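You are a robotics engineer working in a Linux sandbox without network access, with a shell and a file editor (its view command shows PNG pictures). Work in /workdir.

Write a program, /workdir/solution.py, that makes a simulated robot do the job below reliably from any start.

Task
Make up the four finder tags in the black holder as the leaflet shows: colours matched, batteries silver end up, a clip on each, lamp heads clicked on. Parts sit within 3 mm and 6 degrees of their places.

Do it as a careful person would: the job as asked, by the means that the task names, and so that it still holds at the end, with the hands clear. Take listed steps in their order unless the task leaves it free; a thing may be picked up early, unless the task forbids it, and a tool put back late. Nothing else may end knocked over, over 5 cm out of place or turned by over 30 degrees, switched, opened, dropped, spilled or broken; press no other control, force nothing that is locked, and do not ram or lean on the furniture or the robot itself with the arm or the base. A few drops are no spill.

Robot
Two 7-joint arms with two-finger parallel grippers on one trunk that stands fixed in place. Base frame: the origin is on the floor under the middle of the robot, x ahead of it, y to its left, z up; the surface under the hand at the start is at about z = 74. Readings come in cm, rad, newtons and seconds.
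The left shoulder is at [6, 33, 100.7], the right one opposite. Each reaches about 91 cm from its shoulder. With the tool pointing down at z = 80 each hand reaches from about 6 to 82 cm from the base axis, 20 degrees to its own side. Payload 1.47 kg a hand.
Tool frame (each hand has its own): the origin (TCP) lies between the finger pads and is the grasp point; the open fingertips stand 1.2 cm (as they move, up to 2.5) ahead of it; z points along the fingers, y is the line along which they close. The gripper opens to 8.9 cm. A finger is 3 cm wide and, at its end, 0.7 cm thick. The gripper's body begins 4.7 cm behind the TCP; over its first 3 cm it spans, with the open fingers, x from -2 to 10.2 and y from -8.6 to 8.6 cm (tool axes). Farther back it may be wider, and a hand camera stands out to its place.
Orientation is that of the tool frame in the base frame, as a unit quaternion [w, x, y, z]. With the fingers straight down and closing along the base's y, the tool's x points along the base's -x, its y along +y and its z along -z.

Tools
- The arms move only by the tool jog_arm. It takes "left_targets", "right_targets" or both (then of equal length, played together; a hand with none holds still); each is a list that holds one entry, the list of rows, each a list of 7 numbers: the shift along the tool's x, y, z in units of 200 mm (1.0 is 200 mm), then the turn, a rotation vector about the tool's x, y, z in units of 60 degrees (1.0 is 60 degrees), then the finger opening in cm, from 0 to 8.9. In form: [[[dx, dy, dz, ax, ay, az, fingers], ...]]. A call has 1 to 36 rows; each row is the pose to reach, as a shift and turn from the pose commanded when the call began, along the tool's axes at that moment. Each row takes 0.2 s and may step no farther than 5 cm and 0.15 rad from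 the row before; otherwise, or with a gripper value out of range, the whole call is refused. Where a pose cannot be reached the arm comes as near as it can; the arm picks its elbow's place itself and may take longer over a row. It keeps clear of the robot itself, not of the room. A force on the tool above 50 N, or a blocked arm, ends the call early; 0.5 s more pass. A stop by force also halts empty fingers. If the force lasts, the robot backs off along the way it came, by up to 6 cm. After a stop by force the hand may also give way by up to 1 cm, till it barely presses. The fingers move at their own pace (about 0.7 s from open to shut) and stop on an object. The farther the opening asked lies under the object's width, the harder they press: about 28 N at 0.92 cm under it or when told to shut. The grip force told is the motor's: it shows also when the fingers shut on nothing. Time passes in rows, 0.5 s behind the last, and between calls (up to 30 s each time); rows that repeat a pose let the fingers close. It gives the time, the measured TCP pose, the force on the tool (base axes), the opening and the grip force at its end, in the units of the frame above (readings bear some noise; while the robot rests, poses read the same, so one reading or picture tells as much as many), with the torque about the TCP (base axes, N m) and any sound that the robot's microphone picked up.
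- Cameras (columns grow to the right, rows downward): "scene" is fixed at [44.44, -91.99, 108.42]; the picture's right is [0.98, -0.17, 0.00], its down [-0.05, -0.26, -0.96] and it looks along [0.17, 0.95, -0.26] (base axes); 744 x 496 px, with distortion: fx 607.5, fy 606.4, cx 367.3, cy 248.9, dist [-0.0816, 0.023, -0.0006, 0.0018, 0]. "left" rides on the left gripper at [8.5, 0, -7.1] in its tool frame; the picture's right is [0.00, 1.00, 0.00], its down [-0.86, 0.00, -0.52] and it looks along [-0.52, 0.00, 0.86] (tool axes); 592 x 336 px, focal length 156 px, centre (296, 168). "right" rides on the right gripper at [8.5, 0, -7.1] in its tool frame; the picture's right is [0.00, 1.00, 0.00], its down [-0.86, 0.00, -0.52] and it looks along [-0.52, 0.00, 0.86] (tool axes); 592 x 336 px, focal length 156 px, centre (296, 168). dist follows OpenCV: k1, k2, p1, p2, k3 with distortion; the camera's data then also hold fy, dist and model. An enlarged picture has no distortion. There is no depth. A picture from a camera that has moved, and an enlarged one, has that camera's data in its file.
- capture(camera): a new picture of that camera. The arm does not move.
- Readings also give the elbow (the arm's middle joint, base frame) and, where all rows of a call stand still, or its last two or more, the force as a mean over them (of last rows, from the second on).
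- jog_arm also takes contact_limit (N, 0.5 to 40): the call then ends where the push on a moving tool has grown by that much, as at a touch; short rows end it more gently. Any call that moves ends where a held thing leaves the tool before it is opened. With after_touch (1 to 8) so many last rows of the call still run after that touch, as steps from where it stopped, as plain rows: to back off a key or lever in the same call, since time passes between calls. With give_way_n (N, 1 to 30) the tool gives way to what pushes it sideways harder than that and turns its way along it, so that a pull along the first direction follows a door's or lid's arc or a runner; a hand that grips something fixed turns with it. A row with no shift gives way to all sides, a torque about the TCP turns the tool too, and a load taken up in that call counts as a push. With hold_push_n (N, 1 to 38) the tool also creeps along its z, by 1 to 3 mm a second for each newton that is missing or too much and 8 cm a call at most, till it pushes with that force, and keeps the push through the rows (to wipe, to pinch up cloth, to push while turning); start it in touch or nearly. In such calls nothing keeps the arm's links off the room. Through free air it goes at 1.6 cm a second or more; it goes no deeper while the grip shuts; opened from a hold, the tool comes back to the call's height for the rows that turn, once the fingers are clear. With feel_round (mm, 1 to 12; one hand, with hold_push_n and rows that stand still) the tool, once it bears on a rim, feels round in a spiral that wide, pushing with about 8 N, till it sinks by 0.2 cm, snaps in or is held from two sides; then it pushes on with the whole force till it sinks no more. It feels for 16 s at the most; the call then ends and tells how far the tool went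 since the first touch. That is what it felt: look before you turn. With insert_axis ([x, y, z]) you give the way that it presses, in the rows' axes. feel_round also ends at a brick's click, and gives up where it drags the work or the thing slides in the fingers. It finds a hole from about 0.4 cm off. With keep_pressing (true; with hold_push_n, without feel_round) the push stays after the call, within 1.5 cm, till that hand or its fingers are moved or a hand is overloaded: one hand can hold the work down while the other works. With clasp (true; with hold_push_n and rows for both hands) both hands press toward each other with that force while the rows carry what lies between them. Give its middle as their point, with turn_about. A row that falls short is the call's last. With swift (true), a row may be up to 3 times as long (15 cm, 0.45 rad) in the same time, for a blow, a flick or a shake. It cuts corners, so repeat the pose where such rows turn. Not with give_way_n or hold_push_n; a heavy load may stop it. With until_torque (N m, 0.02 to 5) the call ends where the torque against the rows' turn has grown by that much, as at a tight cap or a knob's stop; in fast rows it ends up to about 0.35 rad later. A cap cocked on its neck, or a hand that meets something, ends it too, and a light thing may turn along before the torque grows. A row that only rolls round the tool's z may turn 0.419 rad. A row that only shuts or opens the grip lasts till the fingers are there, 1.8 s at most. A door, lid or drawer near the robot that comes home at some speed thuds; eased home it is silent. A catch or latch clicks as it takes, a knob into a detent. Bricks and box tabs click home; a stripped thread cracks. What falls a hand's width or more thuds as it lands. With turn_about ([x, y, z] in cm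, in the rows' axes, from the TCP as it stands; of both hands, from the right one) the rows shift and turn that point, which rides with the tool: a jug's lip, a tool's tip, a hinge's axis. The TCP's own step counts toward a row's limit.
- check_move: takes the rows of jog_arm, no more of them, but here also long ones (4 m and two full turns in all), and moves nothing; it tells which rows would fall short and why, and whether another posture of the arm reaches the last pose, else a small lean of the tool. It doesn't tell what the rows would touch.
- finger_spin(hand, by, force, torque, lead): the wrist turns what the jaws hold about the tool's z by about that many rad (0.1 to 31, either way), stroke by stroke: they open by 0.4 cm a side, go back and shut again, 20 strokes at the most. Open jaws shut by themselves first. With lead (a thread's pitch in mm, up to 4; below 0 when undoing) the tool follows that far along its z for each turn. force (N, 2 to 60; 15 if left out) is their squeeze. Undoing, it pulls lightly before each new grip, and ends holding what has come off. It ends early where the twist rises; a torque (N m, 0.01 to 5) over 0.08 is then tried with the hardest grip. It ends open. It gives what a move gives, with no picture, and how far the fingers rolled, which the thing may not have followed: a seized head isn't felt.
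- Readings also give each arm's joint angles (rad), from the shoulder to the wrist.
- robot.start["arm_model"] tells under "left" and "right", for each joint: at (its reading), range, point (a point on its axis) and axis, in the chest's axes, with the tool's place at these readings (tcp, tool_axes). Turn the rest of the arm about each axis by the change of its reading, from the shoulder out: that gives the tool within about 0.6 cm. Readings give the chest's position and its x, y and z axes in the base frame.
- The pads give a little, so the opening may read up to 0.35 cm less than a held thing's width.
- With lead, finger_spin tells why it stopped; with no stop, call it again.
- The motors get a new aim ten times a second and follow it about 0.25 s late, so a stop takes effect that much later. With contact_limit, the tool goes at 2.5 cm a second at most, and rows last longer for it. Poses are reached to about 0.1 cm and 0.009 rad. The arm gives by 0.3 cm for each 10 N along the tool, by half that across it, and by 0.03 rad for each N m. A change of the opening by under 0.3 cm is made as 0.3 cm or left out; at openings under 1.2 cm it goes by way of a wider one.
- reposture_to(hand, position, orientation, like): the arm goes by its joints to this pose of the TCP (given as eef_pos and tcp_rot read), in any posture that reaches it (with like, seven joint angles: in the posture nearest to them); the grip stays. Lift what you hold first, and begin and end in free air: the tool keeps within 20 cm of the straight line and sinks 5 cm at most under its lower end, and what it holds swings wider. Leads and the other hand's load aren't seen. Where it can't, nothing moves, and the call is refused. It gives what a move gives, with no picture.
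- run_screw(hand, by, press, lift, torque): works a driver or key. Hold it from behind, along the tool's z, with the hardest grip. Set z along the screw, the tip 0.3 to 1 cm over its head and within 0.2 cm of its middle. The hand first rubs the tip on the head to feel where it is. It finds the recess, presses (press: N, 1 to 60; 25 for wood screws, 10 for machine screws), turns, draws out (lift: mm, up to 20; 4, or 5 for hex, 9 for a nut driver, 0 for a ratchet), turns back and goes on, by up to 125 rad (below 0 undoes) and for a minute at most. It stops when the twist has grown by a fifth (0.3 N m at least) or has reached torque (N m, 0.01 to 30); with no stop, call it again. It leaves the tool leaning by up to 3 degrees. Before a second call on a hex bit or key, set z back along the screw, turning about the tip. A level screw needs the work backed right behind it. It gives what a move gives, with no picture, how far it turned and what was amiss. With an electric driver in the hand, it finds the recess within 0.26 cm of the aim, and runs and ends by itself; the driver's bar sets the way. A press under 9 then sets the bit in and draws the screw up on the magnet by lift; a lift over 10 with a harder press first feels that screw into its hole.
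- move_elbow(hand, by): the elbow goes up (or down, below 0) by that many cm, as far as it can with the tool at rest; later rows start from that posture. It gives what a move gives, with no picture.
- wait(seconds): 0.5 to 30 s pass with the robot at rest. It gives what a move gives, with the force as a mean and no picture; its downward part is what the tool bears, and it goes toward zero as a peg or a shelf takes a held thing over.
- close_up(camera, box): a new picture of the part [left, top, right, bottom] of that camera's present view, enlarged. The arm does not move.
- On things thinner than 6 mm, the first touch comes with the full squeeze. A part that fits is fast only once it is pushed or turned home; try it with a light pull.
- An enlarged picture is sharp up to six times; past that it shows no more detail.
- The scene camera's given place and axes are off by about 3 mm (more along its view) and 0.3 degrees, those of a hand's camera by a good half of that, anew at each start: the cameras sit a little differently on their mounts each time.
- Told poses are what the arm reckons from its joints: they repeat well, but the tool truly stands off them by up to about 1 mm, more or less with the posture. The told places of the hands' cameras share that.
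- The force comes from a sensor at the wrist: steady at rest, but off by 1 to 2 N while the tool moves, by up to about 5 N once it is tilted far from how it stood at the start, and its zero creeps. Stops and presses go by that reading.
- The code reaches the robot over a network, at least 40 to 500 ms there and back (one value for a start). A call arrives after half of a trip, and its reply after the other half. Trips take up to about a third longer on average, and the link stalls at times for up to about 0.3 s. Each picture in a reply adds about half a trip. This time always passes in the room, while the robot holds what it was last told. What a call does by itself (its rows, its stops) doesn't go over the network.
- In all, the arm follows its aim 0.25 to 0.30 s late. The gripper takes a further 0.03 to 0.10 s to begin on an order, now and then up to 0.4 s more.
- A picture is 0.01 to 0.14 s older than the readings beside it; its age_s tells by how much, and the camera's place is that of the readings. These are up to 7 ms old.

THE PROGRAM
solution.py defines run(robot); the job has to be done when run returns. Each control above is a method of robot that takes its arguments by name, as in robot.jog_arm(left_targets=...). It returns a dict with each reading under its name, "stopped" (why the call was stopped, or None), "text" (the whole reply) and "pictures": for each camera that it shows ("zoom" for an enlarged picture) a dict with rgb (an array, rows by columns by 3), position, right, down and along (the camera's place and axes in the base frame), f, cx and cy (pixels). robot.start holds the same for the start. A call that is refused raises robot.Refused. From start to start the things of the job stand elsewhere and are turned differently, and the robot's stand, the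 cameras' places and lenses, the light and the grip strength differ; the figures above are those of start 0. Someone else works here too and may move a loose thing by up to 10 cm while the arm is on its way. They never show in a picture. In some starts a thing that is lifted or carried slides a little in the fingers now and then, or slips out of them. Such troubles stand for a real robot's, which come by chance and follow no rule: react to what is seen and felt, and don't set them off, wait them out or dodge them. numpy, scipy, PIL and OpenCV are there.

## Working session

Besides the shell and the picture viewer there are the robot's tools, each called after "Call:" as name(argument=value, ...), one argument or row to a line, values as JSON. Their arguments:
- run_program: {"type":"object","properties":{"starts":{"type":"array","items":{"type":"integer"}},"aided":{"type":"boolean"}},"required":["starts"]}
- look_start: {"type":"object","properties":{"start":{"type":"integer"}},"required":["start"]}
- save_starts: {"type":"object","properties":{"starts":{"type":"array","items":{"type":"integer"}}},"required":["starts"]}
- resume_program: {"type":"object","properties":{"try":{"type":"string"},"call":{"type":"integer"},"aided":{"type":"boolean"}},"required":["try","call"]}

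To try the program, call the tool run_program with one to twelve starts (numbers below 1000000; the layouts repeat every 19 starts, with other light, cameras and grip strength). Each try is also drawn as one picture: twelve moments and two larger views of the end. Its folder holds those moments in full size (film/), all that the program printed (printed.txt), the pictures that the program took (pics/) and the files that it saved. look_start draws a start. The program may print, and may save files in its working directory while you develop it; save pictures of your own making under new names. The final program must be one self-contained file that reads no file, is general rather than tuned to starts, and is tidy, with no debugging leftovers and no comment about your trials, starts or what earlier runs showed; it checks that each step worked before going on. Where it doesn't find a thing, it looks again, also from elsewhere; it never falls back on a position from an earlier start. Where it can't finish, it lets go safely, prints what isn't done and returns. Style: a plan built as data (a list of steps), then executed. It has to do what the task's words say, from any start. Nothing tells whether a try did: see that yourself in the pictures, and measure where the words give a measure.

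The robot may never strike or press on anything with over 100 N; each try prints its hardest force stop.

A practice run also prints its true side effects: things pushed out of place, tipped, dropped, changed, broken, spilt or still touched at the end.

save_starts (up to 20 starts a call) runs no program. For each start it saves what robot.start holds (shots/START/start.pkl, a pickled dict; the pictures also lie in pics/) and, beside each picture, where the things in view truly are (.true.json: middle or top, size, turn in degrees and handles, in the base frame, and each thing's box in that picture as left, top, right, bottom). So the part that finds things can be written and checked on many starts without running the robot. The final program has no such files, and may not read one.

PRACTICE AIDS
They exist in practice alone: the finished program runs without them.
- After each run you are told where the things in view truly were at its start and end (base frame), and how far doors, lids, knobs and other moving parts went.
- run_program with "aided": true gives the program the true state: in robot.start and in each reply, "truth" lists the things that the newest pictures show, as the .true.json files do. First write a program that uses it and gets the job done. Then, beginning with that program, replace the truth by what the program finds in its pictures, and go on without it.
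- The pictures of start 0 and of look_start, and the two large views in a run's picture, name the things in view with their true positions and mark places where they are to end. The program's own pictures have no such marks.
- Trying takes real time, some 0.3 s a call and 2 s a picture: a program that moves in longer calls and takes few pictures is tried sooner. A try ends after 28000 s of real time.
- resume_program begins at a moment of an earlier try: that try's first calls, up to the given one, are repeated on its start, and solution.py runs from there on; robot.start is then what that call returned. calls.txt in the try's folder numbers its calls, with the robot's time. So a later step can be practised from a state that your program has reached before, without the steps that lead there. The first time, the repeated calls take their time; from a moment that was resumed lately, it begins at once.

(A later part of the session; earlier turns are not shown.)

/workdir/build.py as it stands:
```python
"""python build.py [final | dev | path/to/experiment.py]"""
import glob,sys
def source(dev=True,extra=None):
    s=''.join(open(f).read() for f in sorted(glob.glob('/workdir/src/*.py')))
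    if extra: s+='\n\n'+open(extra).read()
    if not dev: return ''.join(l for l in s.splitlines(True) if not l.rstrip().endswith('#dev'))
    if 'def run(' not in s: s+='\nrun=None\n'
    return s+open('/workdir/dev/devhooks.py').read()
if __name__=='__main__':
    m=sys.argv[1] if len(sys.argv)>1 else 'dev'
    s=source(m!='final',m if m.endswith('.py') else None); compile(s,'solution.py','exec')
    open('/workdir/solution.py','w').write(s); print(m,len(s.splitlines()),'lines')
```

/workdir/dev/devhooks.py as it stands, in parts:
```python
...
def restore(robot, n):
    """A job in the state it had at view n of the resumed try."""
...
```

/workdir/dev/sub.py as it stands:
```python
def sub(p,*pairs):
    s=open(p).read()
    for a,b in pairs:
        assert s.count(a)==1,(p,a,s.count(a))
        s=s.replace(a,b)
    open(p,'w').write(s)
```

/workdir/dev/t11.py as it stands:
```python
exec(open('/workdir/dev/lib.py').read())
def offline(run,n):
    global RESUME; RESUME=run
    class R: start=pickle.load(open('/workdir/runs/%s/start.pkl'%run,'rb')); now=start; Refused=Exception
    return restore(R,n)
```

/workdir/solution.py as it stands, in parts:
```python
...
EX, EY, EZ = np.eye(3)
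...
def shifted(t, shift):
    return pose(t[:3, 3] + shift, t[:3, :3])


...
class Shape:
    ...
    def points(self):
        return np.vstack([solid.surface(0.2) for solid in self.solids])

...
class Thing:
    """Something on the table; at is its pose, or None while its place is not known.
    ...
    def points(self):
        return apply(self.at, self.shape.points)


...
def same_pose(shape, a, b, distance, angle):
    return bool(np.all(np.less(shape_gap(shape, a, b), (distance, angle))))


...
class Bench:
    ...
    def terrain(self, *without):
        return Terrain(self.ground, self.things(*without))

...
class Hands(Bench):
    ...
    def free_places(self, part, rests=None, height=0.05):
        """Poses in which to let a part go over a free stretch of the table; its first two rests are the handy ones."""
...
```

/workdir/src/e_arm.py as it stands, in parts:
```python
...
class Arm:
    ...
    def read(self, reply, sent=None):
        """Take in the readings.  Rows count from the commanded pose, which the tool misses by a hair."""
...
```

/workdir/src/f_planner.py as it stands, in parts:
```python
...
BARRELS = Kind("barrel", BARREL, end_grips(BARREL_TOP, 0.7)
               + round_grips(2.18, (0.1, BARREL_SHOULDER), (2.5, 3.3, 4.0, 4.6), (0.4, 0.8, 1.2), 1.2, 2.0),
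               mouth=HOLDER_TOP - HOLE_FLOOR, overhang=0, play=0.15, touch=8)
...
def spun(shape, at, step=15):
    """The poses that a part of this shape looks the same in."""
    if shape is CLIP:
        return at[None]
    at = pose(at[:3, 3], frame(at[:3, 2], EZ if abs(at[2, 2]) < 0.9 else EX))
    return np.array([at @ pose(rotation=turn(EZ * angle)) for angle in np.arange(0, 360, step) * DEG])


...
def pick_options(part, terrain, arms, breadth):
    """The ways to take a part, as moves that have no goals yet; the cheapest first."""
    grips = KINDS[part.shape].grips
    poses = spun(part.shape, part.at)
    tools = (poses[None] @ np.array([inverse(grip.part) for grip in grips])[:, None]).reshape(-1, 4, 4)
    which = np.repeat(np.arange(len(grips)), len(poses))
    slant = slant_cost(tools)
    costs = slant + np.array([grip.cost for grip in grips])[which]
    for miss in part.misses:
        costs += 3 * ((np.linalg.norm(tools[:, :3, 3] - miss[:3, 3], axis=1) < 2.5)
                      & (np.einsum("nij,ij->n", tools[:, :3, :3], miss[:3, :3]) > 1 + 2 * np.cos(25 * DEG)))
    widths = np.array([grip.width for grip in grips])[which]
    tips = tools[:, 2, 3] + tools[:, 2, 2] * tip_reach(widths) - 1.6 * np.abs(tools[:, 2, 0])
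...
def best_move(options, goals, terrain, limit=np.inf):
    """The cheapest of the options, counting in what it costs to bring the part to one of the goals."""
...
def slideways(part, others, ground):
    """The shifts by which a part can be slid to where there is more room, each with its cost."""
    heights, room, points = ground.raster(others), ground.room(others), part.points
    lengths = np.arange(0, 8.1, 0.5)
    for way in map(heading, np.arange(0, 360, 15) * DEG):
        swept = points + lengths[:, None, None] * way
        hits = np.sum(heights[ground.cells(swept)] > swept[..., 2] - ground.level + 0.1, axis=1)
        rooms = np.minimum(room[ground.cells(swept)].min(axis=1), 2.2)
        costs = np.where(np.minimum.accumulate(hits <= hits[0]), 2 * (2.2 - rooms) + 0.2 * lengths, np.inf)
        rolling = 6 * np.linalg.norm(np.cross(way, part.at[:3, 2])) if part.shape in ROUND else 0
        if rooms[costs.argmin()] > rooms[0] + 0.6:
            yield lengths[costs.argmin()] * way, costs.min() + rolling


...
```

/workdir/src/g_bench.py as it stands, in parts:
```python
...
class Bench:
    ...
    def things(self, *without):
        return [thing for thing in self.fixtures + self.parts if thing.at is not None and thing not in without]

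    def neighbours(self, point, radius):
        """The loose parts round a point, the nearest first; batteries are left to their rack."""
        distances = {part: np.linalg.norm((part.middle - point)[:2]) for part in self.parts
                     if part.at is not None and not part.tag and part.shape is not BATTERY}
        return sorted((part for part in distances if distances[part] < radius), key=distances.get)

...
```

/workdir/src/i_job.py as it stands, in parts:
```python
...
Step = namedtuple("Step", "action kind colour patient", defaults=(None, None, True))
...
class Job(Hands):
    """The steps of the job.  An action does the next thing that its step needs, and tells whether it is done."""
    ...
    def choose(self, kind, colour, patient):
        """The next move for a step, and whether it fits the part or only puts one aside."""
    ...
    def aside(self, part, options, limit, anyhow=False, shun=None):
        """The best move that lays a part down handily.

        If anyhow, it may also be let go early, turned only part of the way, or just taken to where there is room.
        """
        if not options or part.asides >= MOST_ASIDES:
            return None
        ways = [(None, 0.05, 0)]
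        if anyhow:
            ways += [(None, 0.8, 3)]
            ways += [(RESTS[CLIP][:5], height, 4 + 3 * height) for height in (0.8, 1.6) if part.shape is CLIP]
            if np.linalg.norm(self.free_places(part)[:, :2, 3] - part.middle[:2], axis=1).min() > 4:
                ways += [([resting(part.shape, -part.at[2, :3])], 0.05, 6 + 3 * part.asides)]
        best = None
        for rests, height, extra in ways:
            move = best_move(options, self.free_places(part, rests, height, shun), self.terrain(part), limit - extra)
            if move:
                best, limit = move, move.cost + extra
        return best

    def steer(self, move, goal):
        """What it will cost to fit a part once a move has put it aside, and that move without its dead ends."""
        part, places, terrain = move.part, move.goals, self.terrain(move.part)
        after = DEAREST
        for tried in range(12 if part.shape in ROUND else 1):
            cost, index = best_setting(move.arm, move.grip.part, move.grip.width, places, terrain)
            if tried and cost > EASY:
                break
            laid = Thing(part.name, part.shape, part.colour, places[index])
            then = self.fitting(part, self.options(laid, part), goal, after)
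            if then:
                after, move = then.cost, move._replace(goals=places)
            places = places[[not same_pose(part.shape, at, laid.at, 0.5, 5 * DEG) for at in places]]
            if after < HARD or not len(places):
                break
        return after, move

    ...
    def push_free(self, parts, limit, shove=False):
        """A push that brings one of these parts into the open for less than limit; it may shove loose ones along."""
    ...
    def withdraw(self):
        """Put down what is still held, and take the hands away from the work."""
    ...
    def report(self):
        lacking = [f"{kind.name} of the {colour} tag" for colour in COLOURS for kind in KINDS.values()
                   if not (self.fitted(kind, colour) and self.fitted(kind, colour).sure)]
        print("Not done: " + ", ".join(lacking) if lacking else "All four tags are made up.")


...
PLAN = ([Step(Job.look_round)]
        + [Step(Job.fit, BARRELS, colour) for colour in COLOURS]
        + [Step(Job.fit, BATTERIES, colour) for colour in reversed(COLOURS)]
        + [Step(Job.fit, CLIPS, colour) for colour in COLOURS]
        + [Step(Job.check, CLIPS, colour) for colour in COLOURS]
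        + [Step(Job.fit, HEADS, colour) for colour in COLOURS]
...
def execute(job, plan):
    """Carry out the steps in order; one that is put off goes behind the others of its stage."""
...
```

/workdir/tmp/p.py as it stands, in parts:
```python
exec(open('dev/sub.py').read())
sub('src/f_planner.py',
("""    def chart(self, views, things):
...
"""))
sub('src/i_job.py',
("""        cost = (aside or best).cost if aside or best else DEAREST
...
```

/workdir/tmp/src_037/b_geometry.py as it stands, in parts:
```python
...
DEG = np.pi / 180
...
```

```bash
cd /workdir && cat > dev/exp_stuck.py <<'E'
RESUME='040_start115'
def run(robot):
    job=restore(robot,54)
    for p in job.parts:
        if p.name=='blue barrel': p.tag='blue'
    try: execute(job,[Step(Job.fit,BARRELS,'blue',False),Step(Job.fit,BARRELS,'red',False)]+PLAN[5:])
    finally: job.withdraw(); job.report()
E
python build.py dev/exp_stuck.py; sed -n 243,248p runs/040_start115/log.txt | cut -c1-120
```

```text
dev/exp_stuck.py 2599 lines
  start error (0, 0) [-0.063 -0.016 2.385] 0.386
   #142 jog r 28 {'contact_limit': 8} t 293.100 [71.98, -13.31, 79.69] w 2.160 g 22.100 F [-1.7, 0.1, 4.8] q [0.3, 0.98,
  short [-0.113 -0.043 0.025]
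   #143 jog r 2  t 294.800 [71.97, -13.32, 79.68] w 2.960 g 0.000 F [-0.7, 0.5, 0.5] q [0.3, 0.98, -0.02, 1.06, 0.0, 1.1
   #144 jog r 6  t 296.600 [71.93, -13.38, 84.8] w 2.960 g 0.100 F [-0.6, 0.3, 0.5] q [0.3, 0.92, -0.02, 1.01, 0.0, 1.21
   view 54 f 460
```

Call:
resume_program(
  try="040_start115",
  call=145,
  aided=true,
)

```text
start 115: the program ran to its end; ended at 404 s after 21 calls; force stops 0; side effects: none; picture: runs/041_start115/film.png
truly, at the start (base frame, cm): tag barrel middle [67.2, -1.9, 77.2], turned -130.0 degrees; battery middle [61.1, 18.3, 76.7], turned -90.0 degrees; parcel clip middle [66.5, 2.7, 75.2], turned 27.0 degrees; tag barrel middle [64.4, 8.0, 77.2], turned -5.0 degrees; battery middle [61.1, 13.1, 76.7], turned -90.0 degrees; parcel clip middle [46.6, 0.8, 74.4], turned 28.0 degrees; tag barrel middle [63.6, 27.7, 77.2], turned 98.0 degrees; battery middle [61.1, 7.9, 76.7], turned -90.0 degrees; parcel clip middle [52.3, -24.0, 74.4], turned -144.0 degrees; tag barrel middle [48.8, -13.7, 77.2], turned 130.0 degrees; battery middle [61.1, 2.7, 76.7], turned -90.0 degrees; parcel clip middle [63.5, -14.4, 75.7], turned 43.0 degrees; lamp head middle [54.4, 2.3, 75.3], turned -28.0 degrees; lamp head middle [71.0, -22.6, 75.3], turned -40.0 degrees; lamp head middle [52.0, -6.4, 75.3], turned 119.0 degrees; lamp head middle [63.3, -6.9, 75.3], turned -139.0 degrees
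truly, at the end (base frame, cm): tag barrel middle [67.1, 2.1, 75.1], turned 173.0 degrees; battery middle [61.1, 18.3, 76.7], turned -90.0 degrees; parcel clip middle [65.3, 7.4, 75.2], turned -8.0 degrees; tag barrel middle [72.1, -0.9, 77.8], turned -5.0 degrees; battery middle [61.1, 13.1, 76.7], turned -90.0 degrees; parcel clip middle [46.6, 0.8, 74.4], turned 28.0 degrees; tag barrel middle [72.1, -7.1, 77.8], turned 114.0 degrees; battery middle [61.1, 7.9, 76.7], turned -90.0 degrees; parcel clip middle [52.3, -24.0, 74.4], turned -144.0 degrees; tag barrel middle [72.1, -13.3, 77.8], turned 131.0 degrees; battery middle [61.1, 2.7, 76.7], turned -90.0 degrees; parcel clip middle [63.5, -14.4, 75.7], turned 43.0 degrees; lamp head middle [54.4, 2.3, 75.3], turned -28.0 degrees; lamp head middle [71.0, -22.6, 75.3], turned -40.0 degrees; lamp head middle [52.0, -6.4, 75.3], turned 119.0 degrees; lamp head middle [63.3, -6.9, 75.3], turned -139.0 degrees
there is no way to take a barrel for the red tag; trying again
there is no way to take a barrel for the red tag; trying again
there is no way to take a barrel for the red tag; trying again
there is no way to take a barrel for the red tag; trying again
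there is no way to take a barrel for the red tag
Not done: barrel of the red tag, battery of the red tag, clip of the red tag, lamp head of the red tag, battery of the yellow tag, clip of the yellow tag, lamp head of the yellow tag, battery of the green tag, clip of the green tag, lamp head of the green tag, battery of the blue tag, clip of the blue tag, lamp head of the blue tag
cut by the dev guard
```

```bash
cd /workdir && grep -v '   #' runs/041_start115/log.txt | cut -c1-160 | head -40; python - <<'E'
exec(open('/workdir/dev/t11.py').read())
for run,n in (('040_start115',54),('040_start115',57),('040_start115',59),('040_start115',61),('040_start115',62)):
    j=offline(run,n)
    p=j.parts[0]
    j.parts[3].tag='blue'
    firm=j.things(p,*j.neighbours(p.middle,8))
    print(n,[(s.round(1).tolist(),round(c,1)) for s,c in slideways(p,firm,j.ground)])
    m=j.push_free([p],100,True)
    print(m and (m.cost,fmt(m.tool),m.shift))
E
```

```text
   view 0 f 460
verify blue barrel 0.834 [0.011 0.034 0.022] 
  near the hole clip 22.000
  not easy None [0]
TROUBLE there is no way to take a barrel for the red tag 
   view 1 f 552
   view 2 f 488
inspect red barrel 0.860 [66.62 -1.124 74.81]z[0.126 0.992 0.028]x[-0.002 -0.028 1.000]
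  near the hole clip 22.000
  not easy None [0]
TROUBLE there is no way to take a barrel for the red tag 
   view 3 f 586
   view 4 f 488
inspect red barrel 0.818 [66.59 -1.119 74.86]z[0.133 0.991 0.027]x[-0.002 -0.027 1.000]
  near the hole clip 22.000
  not easy None [0]
TROUBLE there is no way to take a barrel for the red tag 
   view 5 f 586
   view 6 f 491
inspect red barrel 0.816 [66.58 -1.133 74.85]z[0.134 0.991 0.029]x[-0.002 -0.029 1.000]
  near the hole clip 22.000
  not easy None [0]
TROUBLE there is no way to take a barrel for the red tag 
   view 7 f 584
   view 8 f 492
inspect red barrel 0.810 [66.60 -1.125 74.84]z[0.134 0.990 0.031]x[-0.002 -0.031 1.000]
  near the hole clip 22.000
  not easy None [0]
TROUBLE there is no way to take a barrel for the red tag 
HOPELESS there is no way to take a barrel for the red tag
real seconds 374.795 cpu 72.184
54 [([-1.7, 6.3, 0.0], np.float64(6.4))]
None
57 [([-1.7, 6.3, 0.0], np.float64(6.0))]
(np.float64(17.17599296958118), '[66.79 -3.237 76.53]z[0.000 0.000 -1.000]x[0.966 0.259 0.000]', array([-1.94114284,  7.2444437 ,  0.        ]))
59 [([-1.7, 6.3, 0.0], np.float64(6.1))]
None
61 [([-1.7, 6.3, 0.0], np.float64(6.1))]
(np.float64(17.223064708029437), '[66.79 -3.242 76.53]z[0.000 0.000 -1.000]x[0.966 0.259 0.000]', array([-1.94114284,  7.2444437 ,  0.        ]))
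62 [([-1.7, 6.3, 0.0], np.float64(6.1))]
(np.float64(17.223064708029437), '[66.79 -3.242 76.53]z[0.000 0.000 -1.000]x[0.966 0.259 0.000]', array([-1.94114284,  7.2444437 ,  0.        ]))
```

```bash
cd /workdir && python - <<'E'
exec(open('dev/sub.py').read())
sub('src/f_planner.py',
('''    for way in map(heading, np.arange(0, 360, 15) * DEG):
        swept''','''    for way in map(heading, np.arange(0, 360, 7.5) * DEG):
        swept'''),
('''        if rooms[costs.argmin()] > rooms[0] + 0.6:
            yield lengths[costs.argmin()] * way, costs.min() + rolling
''','''        roomier = np.flatnonzero((rooms > rooms[0] + 0.6) & np.isfinite(costs))
        for k in {roomier[0], roomier[costs[roomier].argmin()]} if len(roomier) else ():
            yield lengths[k] * way, costs[k] + rolling
'''))
E
python - <<'E'
exec(open('/workdir/dev/t11.py').read())
for run,n in (('040_start115',54),('040_start115',57),('040_start115',59),('040_start115',61),('040_start115',62)):
    j=offline(run,n)
    p=j.parts[0]
    j.parts[3].tag='blue'
    firm=j.things(p,*j.neighbours(p.middle,8))
    print(n,[(s.round(1).tolist(),round(c,1)) for s,c in slideways(p,firm,j.ground)])
    t=time.time(); m=j.push_free([p],100,True)
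    print(m and (m.cost,fmt(m.tool),m.shift),time.time()-t)
E
```

```text
54 [([0.0, 8.0, 0.0], np.float64(5.6)), ([-1.0, 7.9, 0.0], np.float64(4.4)), ([-0.8, 6.4, 0.0], np.float64(6.2)), ([-1.7, 6.3, 0.0], np.float64(6.4))]
(np.float64(12.548536514347003), '[66.18 -3.257 76.53]z[0.000 0.000 -1.000]x[0.991 0.131 0.000]', array([-1.17473573,  8.92300375,  0.        ])) 1.8480033874511719
57 [([0.0, 7.5, 0.0], np.float64(5.4)), ([-1.0, 7.9, 0.0], np.float64(4.1)), ([-0.8, 6.4, 0.0], np.float64(5.8)), ([-1.7, 6.3, 0.0], np.float64(6.0)), ([-2.1, 5.1, 0.0], np.float64(7.1))]
(np.float64(12.773652140552318), '[66.10 -3.132 76.53]z[0.000 0.000 -1.000]x[0.991 0.131 0.000]', array([-1.17473573,  8.92300375,  0.        ])) 2.0367279052734375
59 [([0.0, 7.0, 0.0], np.float64(5.4)), ([-1.0, 7.9, 0.0], np.float64(4.2)), ([-0.8, 6.4, 0.0], np.float64(5.9)), ([-1.7, 6.3, 0.0], np.float64(6.1))]
(np.float64(12.45536084734781), '[66.10 -3.155 76.53]z[0.000 0.000 -1.000]x[0.991 0.131 0.000]', array([-1.17473573,  8.92300375,  0.        ])) 1.7322523593902588
61 [([0.0, 7.5, 0.0], np.float64(5.4)), ([-1.0, 7.9, 0.0], np.float64(4.2)), ([-0.8, 6.4, 0.0], np.float64(5.8)), ([-1.7, 6.3, 0.0], np.float64(6.1))]
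(np.float64(12.821888261913557), '[66.10 -3.140 76.53]z[0.000 0.000 -1.000]x[0.991 0.131 0.000]', array([-1.17473573,  8.92300375,  0.        ])) 1.6416196823120117
62 [([0.0, 7.5, 0.0], np.float64(5.4)), ([-1.0, 7.9, 0.0], np.float64(4.2)), ([-0.8, 6.4, 0.0], np.float64(5.8)), ([-1.7, 6.3, 0.0], np.float64(6.1))]
(np.float64(12.821888261913557), '[66.10 -3.140 76.53]z[0.000 0.000 -1.000]x[0.991 0.131 0.000]', array([-1.17473573,  8.92300375,  0.        ])) 1.8328094482421875
```

```bash
cd /workdir && python build.py dev/exp_stuck.py && (timeout 500 python dev/t19.py y 100 2 $(cat tmp/R1) > tmp/y_new.txt 2>&1 & timeout 500 python dev/t19.py b 100 3 $(cat tmp/R1) > tmp/b_new.txt 2>&1; wait); cut -c1-230 tmp/y_new.txt tmp/b_new.txt
```

```text
dev/exp_stuck.py 2600 lines
ok   start136 100 x57 DROP blue [-16.0, 16.0] z[0.9, -0.3] | aside battery l 6.0 a90 ->[-3, 21] [0.9, -0.5, 0.0] | fit red l 9.7 a90 16s 
ok   start137 100 x62 DROP green [-2.0, 15.0] z[0.3, 0.9] | aside clip r 3.9 a42 ->[-19, 17] [0.7, -0.0, 0.7] | fit red l 10.6 a90 30s 
ok   start138 100 x57 DROP green [-18.0, 11.0] z[0.5, 0.9] | aside clip l 3.2 a42 ->[-3, 21] [0.3, -0.6, 0.7] | fit red r 10.1 a90 27s 
ok   start139 100 x57 DROP yellow [-4.0, 13.0] z[1.0, 0.2] | push battery 13.8 | fit red r 10.0 a90 32s 
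ok   start140 100 x72 DROP red [-4.0, 16.0] z[-0.4, 0.9] | fit red l 10.5 a90 21s 
ok   start141 100 x62 DROP red [-6.0, 6.0] z[1.0, 0.3] | aside battery l 6.0 a90 ->[-19, 15] [0.9, -0.5, 0.0] | fit red l 10.0 a90 10s 
ok   start142 100 x62 DROP blue [-12.0, -2.0] z[-0.9, -0.3] | aside battery l 6.2 a90 ->[-20, -10] [0.9, 0.5, 0.0] | aside red lamp head l 1.5 a90 ->[-20, -22] [0.5, -0.9, -0.0] | aside clip l 3.3 a42 ->[-3, 21] [0.3, -0.6, 0.7] |
ok   start143 100 x62 DROP red [-8.0, 23.0] z[0.2, 1.0] | aside battery r 17.0 a0 ->[-19, 17] [0.9, -0.5, 0.0] | fit red r 9.7 a90 30s 
ok   start144 100 x57 DROP red [-18.0, 5.0] z[-0.8, 0.6] | aside yellow lamp head l 1.8 a90 ->[-22, -6] [0.5, -0.9, -0.0] | fit red r 10.2 a90 27s 
ok   start136 101 x57 DROP red [-6.0, 19.0] z[-0.9, 0.3] | aside battery r 6.7 a90 ->[-3, 21] [0.9, 0.5, 0.0] | fit red r 9.6 a90 19s 
ok   start137 101 x62 DROP blue [-14.0, 9.0] z[0.0, -1.0] | aside battery l 8.7 a0 ->[-19, 8] [0.5, -0.9, 0.0] | fit red l 10.0 a90 24s 
ok   start138 101 x57 DROP green [-4.0, 14.0] z[0.7, 0.7] | fit red r 10.2 a90 26s 
ok   start139 101 x57 DROP red [0.0, 21.0] z[1.0, 0.1] | aside battery l 6.5 a90 ->[-19, 17] [0.9, -0.5, 0.0] | fit red r 10.2 a90 22s 
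ok   start140 101 x72 DROP yellow [-9.0, 3.0] z[-0.8, 0.7] | aside battery r 9.0 a90 ->[-22, 0] [0.9, -0.5, 0.0] | aside blue lamp head l 2.3 a90 ->[-19, 23] [1.0, 0.0, -0.0] | aside clip l 3.2 a42 ->[-3, 21] [0.3, -0.6, 0.7] | fi
ok   start141 101 x62 DROP blue [-18.0, 12.0] z[0.9, 0.3] | aside clip l 3.2 a42 ->[-20, -9] [0.7, -0.0, 0.7] | fit red l 10.1 a90 27s 
ok   start142 101 x62 DROP green [-13.0, 1.0] z[-0.7, -0.7] | aside blue lamp head l 4.6 a90 ->[-20, -25] [0.5, -0.9, -0.0] | fit red l 10.4 a90 36s 
ok   start143 101 x62 DROP yellow [-6.0, 10.0] z[-0.8, -0.6] | aside battery l 6.2 a90 ->[-19, 17] [0.9, -0.5, 0.0] | fit red l 10.0 a90 17s 
ok   start144 101 x57 DROP red [-22.0, 20.0] z[-1.0, 0.0] | fit red r 10.3 a90 14s 
ok   start136 100 x57 DROP red [-18.0, 29.0] z[0.9, 0.4] | fit red r 8.7 a70 25s 
ok   start137 100 x62 DROP yellow [-6.0, 7.0] z[0.3, 0.9] | aside yellow barrel r 9.2 a0 ->[-19, -1] [0.5, -0.9, 0.0] | fit yellow l 6.4 a70 29s 
ok   start138 100 x57 DROP yellow [-26.0, 18.0] z[0.5, 0.9] | fit yellow l 6.5 a70 34s 
ok   start139 100 x57 DROP green [-3.0, 17.0] z[0.3, 1.0] | aside green barrel r 1.7 a90 ->[-19, 17] [0.5, 0.9, 0.0] | fit green r 6.2 a70 51s 
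ok   start140 100 x72 aside clip r 10.9 a45 ->[-19, 14] [0.3, 0.6, 0.7] | DROP blue [-21.0, -16.0] z[-0.0, -1.0] | aside blue barrel r 3.1 a90 ->[-22, -11] [0.9, 0.5, 0.0] | fit blue r 8.2 a70 32s 
ok   start141 100 x62 DROP blue [-10.0, -1.0] z[-0.7, 0.7] | fit blue r 9.2 a70 55s 
ok   start142 100 x62 DROP red [-20.0, 6.0] z[1.0, 0.1] | aside clip r 10.5 a45 ->[-19, 18] [0.3, 0.6, 0.7] | aside clip l 4.0 a0 ->[-20, -25] [0.0, 0.7, 0.7] | aside red barrel l 4.4 a90 ->[-18, 3] [0.9, -0.5, 0.0] | aside green 
ok   start143 100 x62 DROP blue [-20.0, 7.0] z[-1.0, 0.2] | aside red lamp head l 1.6 a90 ->[-22, -21] [0.5, -0.9, -0.0] | fit blue r 9.2 a70 52s 
ok   start144 100 x57 DROP blue [-22.0, -1.0] z[-0.8, 0.6] | fit blue r 9.4 a70 49s 
ok   start136 101 x57 DROP blue [-8.0, -2.0] z[-0.7, 0.7] | fit blue r 15.9 a70 52s 
```

Call:
resume_program(
  try="040_start115",
  call=145,
  aided=true,
)

```text
start 115: the program ran to its end; ended at 1787 s after 714 calls; force stops 0; side effects: none; picture: runs/042_start115/film.png
truly, at the start (base frame, cm): tag barrel middle [67.2, -1.9, 77.2], turned -130.0 degrees; battery middle [61.1, 18.3, 76.7], turned -90.0 degrees; parcel clip middle [66.5, 2.7, 75.2], turned 27.0 degrees; tag barrel middle [64.4, 8.0, 77.2], turned -5.0 degrees; battery middle [61.1, 13.1, 76.7], turned -90.0 degrees; parcel clip middle [46.6, 0.8, 74.4], turned 28.0 degrees; tag barrel middle [63.6, 27.7, 77.2], turned 98.0 degrees; battery middle [61.1, 7.9, 76.7], turned -90.0 degrees; parcel clip middle [52.3, -24.0, 74.4], turned -144.0 degrees; tag barrel middle [48.8, -13.7, 77.2], turned 130.0 degrees; battery middle [61.1, 2.7, 76.7], turned -90.0 degrees; parcel clip middle [63.5, -14.4, 75.7], turned 43.0 degrees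; lamp head middle [54.4, 2.3, 75.3], turned -28.0 degrees; lamp head middle [71.0, -22.6, 75.3], turned -40.0 degrees; lamp head middle [52.0, -6.4, 75.3], turned 119.0 degrees; lamp head middle [63.3, -6.9, 75.3], turned -139.0 degrees
truly, at the end (base frame, cm): tag barrel middle [72.1, 5.3, 77.8], turned 70.0 degrees; parcel clip middle [72.0, -7.0, 78.7], turned -89.0 degrees; tag barrel middle [72.1, -0.9, 77.8], turned -4.0 degrees; parcel clip middle [71.9, 5.3, 78.7], turned -90.0 degrees; tag barrel middle [72.1, -7.1, 77.8], turned 113.0 degrees; parcel clip middle [72.0, -0.9, 78.7], turned -91.0 degrees; tag barrel middle [72.1, -13.3, 77.8], turned 131.0 degrees; parcel clip middle [71.9, -13.3, 78.7], turned -90.0 degrees; lamp head middle [72.1, 5.3, 82.5], turned 149.0 degrees; lamp head middle [72.1, -0.9, 82.5], turned 165.0 degrees; lamp head middle [72.1, -7.1, 82.5], turned 164.0 degrees; lamp head middle [72.1, -13.3, 82.5], turned -155.0 degrees; white plug middle [48.6, 43.0, 74.5], turned 180.0 degrees; yellow plug middle [56.8, 47.6, 74.6], turned 180.0 degrees; green plug middle [52.7, 33.6, 74.5], turned 180.0 degrees
there is no way to take a barrel for the red tag; trying again
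there is no way to take a barrel for the red tag; trying again
the clip does not lie as it did; trying again
All four tags are made up.
```

```bash
cd /workdir; grep -n 'MOVE\|TROUBLE\|inspect\|PUSH\|DROP\|not easy\|HOPELESS\|near the\|real sec\|lost' runs/042_start115/log.txt | cut -c1-190 | head -70; tail -1 runs/042_start115/log.txt; grep -h 'real sec' runs/040*/log.txt runs/036*/log.txt
```

```text
3:  near the hole clip 22.000
4:  not easy None [0]
5:PUSH red red barrel right 12.549 [66.18 -3.257 76.53]z[0.000 0.000 -1.000]x[0.991 0.131 0.000] [-1.175 8.923 0.000]
18:inspect red barrel 0.852 [66.76 6.397 74.97]z[0.378 0.926 -0.014]x[0.004 0.013 1.000]
31:inspect clip 0.583 [64.35 7.881 75.19]z[0.286 -0.958 0.007]x[0.786 0.230 -0.573]
32:  not easy None [3.1]
33:MOVE red red barrel left aside 3.935 [68.50 10.68 77.00]z[-0.005 -0.013 -1.000]x[0.378 0.926 -0.014] lean 90.000 0.900 spin 0.000
60:inspect red barrel 0.931 [50.26 20.41 74.86]z[0.867 -0.499 -0.004]x[0.003 -0.002 1.000]
61:  not easy None [1.1]
62:MOVE red red barrel left aside 1.980 [52.44 19.16 76.95]z[-0.003 0.002 -1.000]x[0.867 -0.499 -0.004] lean 90.000 0.900 spin 0.000
85:inspect red barrel 0.935 [50.21 20.34 74.88]z[0.866 -0.500 -0.004]x[0.003 -0.002 1.000]
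86:  not easy None [1.1]
87:MOVE red red barrel left aside 1.958 [52.38 19.09 76.96]z[-0.003 0.002 -1.000]x[0.866 -0.500 -0.004] lean 90.000 0.900 spin 0.000
111:inspect red barrel 0.933 [50.25 20.38 74.87]z[0.864 -0.503 -0.005]x[0.004 -0.003 1.000]
112:  not easy None [1.1]
113:MOVE red red barrel left aside 1.984 [52.42 19.12 76.95]z[-0.004 0.003 -1.000]x[0.864 -0.503 -0.005] lean 90.000 0.900 spin 0.000
136:inspect red barrel 0.934 [50.26 20.47 74.88]z[0.869 -0.495 -0.004]x[0.003 -0.002 1.000]
137:  not easy None [1.1]
138:MOVE red red barrel left aside 1.949 [52.44 19.22 76.96]z[-0.003 0.002 -1.000]x[0.869 -0.495 -0.004] lean 90.000 0.900 spin 0.000
162:inspect red barrel 0.936 [50.27 20.45 74.87]z[0.864 -0.503 -0.003]x[0.002 -0.001 1.000]
163:  not easy None [1.1]
164:MOVE red red barrel left aside 1.958 [52.43 19.19 76.96]z[-0.002 0.001 -1.000]x[0.864 -0.503 -0.003] lean 90.000 0.900 spin 0.000
188:inspect red barrel 0.930 [50.22 20.49 74.87]z[0.863 -0.505 -0.004]x[0.004 -0.002 1.000]
189:  not easy None [1.1]
190:MOVE red red barrel left aside 1.964 [52.39 19.23 76.96]z[-0.004 0.002 -1.000]x[0.863 -0.505 -0.004] lean 90.000 0.900 spin 0.000
214:inspect red barrel 0.933 [50.28 20.51 74.87]z[0.864 -0.504 -0.004]x[0.003 -0.002 1.000]
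215:  not easy None [1.1]
216:MOVE red red barrel left aside 1.974 [52.45 19.24 76.95]z[-0.003 0.002 -1.000]x[0.864 -0.504 -0.004] lean 90.000 0.900 spin 0.000
240:inspect red barrel 0.928 [50.21 20.42 74.86]z[0.865 -0.502 -0.004]x[0.003 -0.002 1.000]
241:  not easy None [1.1]
242:MOVE red red barrel left aside 1.985 [52.38 19.16 76.94]z[-0.003 0.002 -1.000]x[0.865 -0.502 -0.004] lean 90.000 0.900 spin 0.000
265:inspect red barrel 0.931 [50.14 20.44 74.87]z[0.865 -0.501 -0.004]x[0.003 -0.002 1.000]
266:  not easy None [1.1]
267:TROUBLE there is no way to take a barrel for the red tag 
272:inspect red barrel 0.931 [50.14 20.44 74.88]z[0.866 -0.501 -0.003]x[0.003 -0.002 1.000]
273:  not easy None [1.1]
274:TROUBLE there is no way to take a barrel for the red tag 
279:inspect red barrel 0.931 [50.14 20.44 74.89]z[0.866 -0.501 -0.003]x[0.003 -0.002 1.000]
280:  not easy 9.549 [1.1]
281:MOVE red red barrel left fit 9.549 [54.23 18.07 76.84]z[-0.299 0.173 -0.939]x[0.812 -0.470 -0.345] lean 70.000 0.900 spin 0.000
317:MOVE blue battery right fit 0.752 [60.67 2.463 79.67]z[0.155 0.083 -0.985]x[0.852 0.493 0.175] lean 10.000 0.900 spin 0.000
354:MOVE green battery right fit 0.256 [60.68 7.659 79.67]z[0.150 0.086 -0.985]x[0.853 0.493 0.173] lean 10.000 0.900 spin 0.000
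388:MOVE yellow battery right fit 0.366 [60.72 12.78 79.65]z[0.130 0.124 -0.984]x[0.695 0.696 0.179] lean 10.000 0.900 spin 0.000
427:MOVE red battery right fit 0.481 [60.52 17.75 79.55]z[0.244 0.246 -0.938]x[0.663 0.663 0.347] lean 20.000 0.900 spin 0.000
467:inspect clip 0.773 [46.14 1.314 74.75]z[-0.317 0.600 0.735]x[0.342 -0.650 0.678]
468:MOVE red clip right fit 3.107 [46.02 1.546 76.90]z[0.007 -0.010 -1.000]x[-0.466 0.885 -0.012] lean 42.000 0.900 spin 0.000
521:inspect clip 0.627 [52.62 -24.63 74.81]z[0.396 -0.544 0.740]x[-0.443 0.592 0.673]
522:MOVE yellow clip right fit 3.040 [53.03 -24.67 76.93]z[-0.148 -0.081 -0.986]x[0.429 -0.903 0.010] lean 42.000 0.900 spin 15.000
562:  not easy None [4.4, 6.5]
563:  not easy None [4.4, 6.5]
564:  not easy None [4.4, 6.5]
565:MOVE green clip right aside 4.530 [65.41 7.846 78.13]z[0.169 0.043 -0.985]x[0.943 0.282 0.174] lean 180.000 0.900 spin 0.000
574:TROUBLE the clip does not lie as it did 
580:inspect clip 0.747 [64.33 7.882 75.24]z[0.287 -0.958 0.001]x[0.788 0.236 -0.569]
581:  not easy None [5.2, 6.5]
582:MOVE green clip left aside 5.276 [65.37 7.828 78.19]z[0.172 0.051 -0.984]x[-0.942 -0.283 -0.180] lean 180.000 0.900 spin 0.000
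609:inspect clip 0.806 [50.48 10.55 75.11]z[0.496 0.868 -0.001]x[-0.718 0.410 -0.563]
610:  not easy None [3.3, 7.0]
611:MOVE green clip left aside 7.227 [50.84 11.42 76.89]z[-0.164 -0.263 -0.951]x[0.468 0.828 -0.310] lean 72.000 0.900 spin -55.000
639:inspect clip 0.830 [51.35 -15.47 74.61]z[-0.420 -0.531 0.736]x[0.455 0.579 0.677]
640:MOVE green clip left fit 3.309 [51.19 -15.67 76.75]z[0.008 0.007 -1.000]x[-0.619 -0.785 -0.010] lean 42.000 0.900 spin 0.000
682:  not easy None [7.0]
691:inspect clip 0.836 [64.14 -14.87 75.25]z[0.889 -0.295 -0.350]x[0.090 0.863 -0.497]
692:  not easy None [6.5]
693:MOVE blue clip right aside 6.503 [65.74 -15.38 77.02]z[-0.124 0.094 -0.988]x[0.935 -0.321 -0.148] lean 102.000 0.900 spin -55.000
717:inspect clip 0.708 [50.76 10.42 75.22]z[0.548 0.837 0.001]x[-0.697 0.457 -0.552]
718:  not easy None [3.0]
719:MOVE blue clip left aside 7.220 [51.19 11.25 77.00]z[-0.189 -0.245 -0.951]x[0.515 0.800 -0.308] lean 72.000 0.900 spin -55.000
746:inspect clip 0.845 [52.12 -23.86 74.63]z[-0.554 -0.390 0.735]x[0.600 0.425 0.678]
747:  not easy 5.837 [4.4]
real seconds 1883.726 cpu 517.727
real seconds 2780.524 cpu 668.625
real seconds 2481.809 cpu 513.000
real seconds 2141.429 cpu 374.682
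real seconds 3086.525 cpu 706.987
real seconds 2581.212 cpu 522.629
real seconds 2974.602 cpu 705.998
real seconds 700.212 cpu 124.946
real seconds 2102.060 cpu 392.272
real seconds 840.156 cpu 189.050
real seconds 1999.905 cpu 347.006
real seconds 612.792 cpu 152.250
real seconds 716.008 cpu 171.384
real seconds 552.746 cpu 121.648
real seconds 770.535 cpu 223.338
real seconds 949.834 cpu 278.470
real seconds 687.239 cpu 170.077
```

```bash
cd /workdir && cp tmp/solution_037.py solution.py && python - <<'E'
exec(open('dev/sub.py').read())
sub('src/f_planner.py',
('''    poses = spun(part.shape, part.at)
    tools = (poses''','''    sunk = max(terrain.ground.level - part.points[:, 2].min(), 0)
    poses = spun(part.shape, shifted(part.at, sunk * EZ))
    tools = (poses'''))
sub('src/i_job.py',
('''            laid = Thing(part.name, part.shape, part.colour, places[index])
''','''            laid = Thing(part.name, part.shape, part.colour, places[index])
            laid.at = shifted(laid.at, (self.ground.level - laid.points[:, 2].min()) * EZ)
'''),
('''            places = places[[not same_pose(part.shape, at, laid.at, 0.5, 5 * DEG) for at in places]]
''','''            places = places[[not same_pose(part.shape, at, places[index], 0.5, 5 * DEG) for at in places]]
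'''),
('''            move = best_move(options, self.free_places(part, rests, height, shun), self.terrain(part), limit - extra)
''','''            places = self.free_places(part, rests, height, shun)
            places = places[[not same_pose(part.shape, at, part.at, 3, 12 * DEG) for at in places]]
            move = best_move(options, places, self.terrain(part), limit - extra)
'''))
E
grep -n '   view' runs/042_start115/log.txt | awk -F: '$1>50 && $1<140' | head -30 | tr '\n' ' '; grep -n 'RESUME' dev/devhooks.py | head -3; ls runs/042_start115 | head -8
```

```text
57:   view 13 f 539 59:   view 14 f 548 64:   view 15 f 156 65:   view 16 f 497 69:   view 17 f 371 72:   view 18 f 377 75:   view 19 f 377 82:   view 20 f 536 84:   view 21 f 548 89:   view 22 f 156 91:   view 23 f 498 95:   view 24 f 370 98:   view 25 f 380 101:   view 26 f 380 108:   view 27 f 537 110:   view 28 f 552 115:   view 29 f 156 116:   view 30 f 497 120:   view 31 f 371 123:   view 32 f 377 126:   view 33 f 377 133:   view 34 f 536 135:   view 35 f 551 28:    job = Job(robot); DEV['job'] = job; run = '/workdir/runs/' + RESUME
71:    try: _run(Logged.resumed(robot, globals()['RESUME']) if 'RESUME' in globals() else Logged(robot))
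calls.txt
film
film.png
ground.npz
log.txt
pics
printed.txt
solution.py
```

```bash
cd /workdir && python - <<'E'
exec(open('/workdir/dev/t11.py').read())
for n in (15,22,29,36,43,50):
    j=offline('042_start115',n)
    p=j.parts[0]; p.asides=1
    t=time.time(); m,f=j.choose(BARRELS,'red',False)
    print(n,round(p.points[:,2].min()-j.ground.level,2),type(m).__name__,f,round(m.cost,1),m.part.name,m.arm.side,fmt(m.tool),round(time.time()-t))
E
```

```text
  not easy 8.444 [1.0]
15 -0.1 Move True 8.4 red barrel left [54.36 18.06 76.91]z[-0.300 0.172 -0.938]x[0.813 -0.468 -0.346] 12
  not easy 8.444 [1.0]
22 -0.09 Move True 8.4 red barrel left [54.30 17.98 76.91]z[-0.299 0.173 -0.938]x[0.812 -0.470 -0.346] 13
  not easy 8.446 [1.0]
29 -0.1 Move True 8.4 red barrel left [54.34 18.01 76.91]z[-0.300 0.174 -0.938]x[0.811 -0.472 -0.347] 7
  not easy 8.444 [1.0]
36 -0.08 Move True 8.4 red barrel left [54.36 18.13 76.91]z[-0.300 0.171 -0.938]x[0.815 -0.464 -0.346] 13
  not easy 8.443 [1.0]
43 -0.09 Move True 8.4 red barrel left [54.34 18.08 76.91]z[-0.298 0.173 -0.939]x[0.811 -0.473 -0.344] 14
  not easy 8.445 [1.0]
50 -0.09 Move True 8.4 red barrel left [54.30 18.11 76.91]z[-0.298 0.175 -0.938]x[0.810 -0.474 -0.346] 11
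```

```bash
cd /workdir && python build.py final && awk 'length>120' solution.py; python -m pyflakes solution.py 2>/dev/null; python build.py dev; du -sh runs; df -h /workdir | tail -1
```

```text
final 2487 lines
dev 2595 lines
26G	runs
/dev/vda        252G   28G   54G  34% /
```

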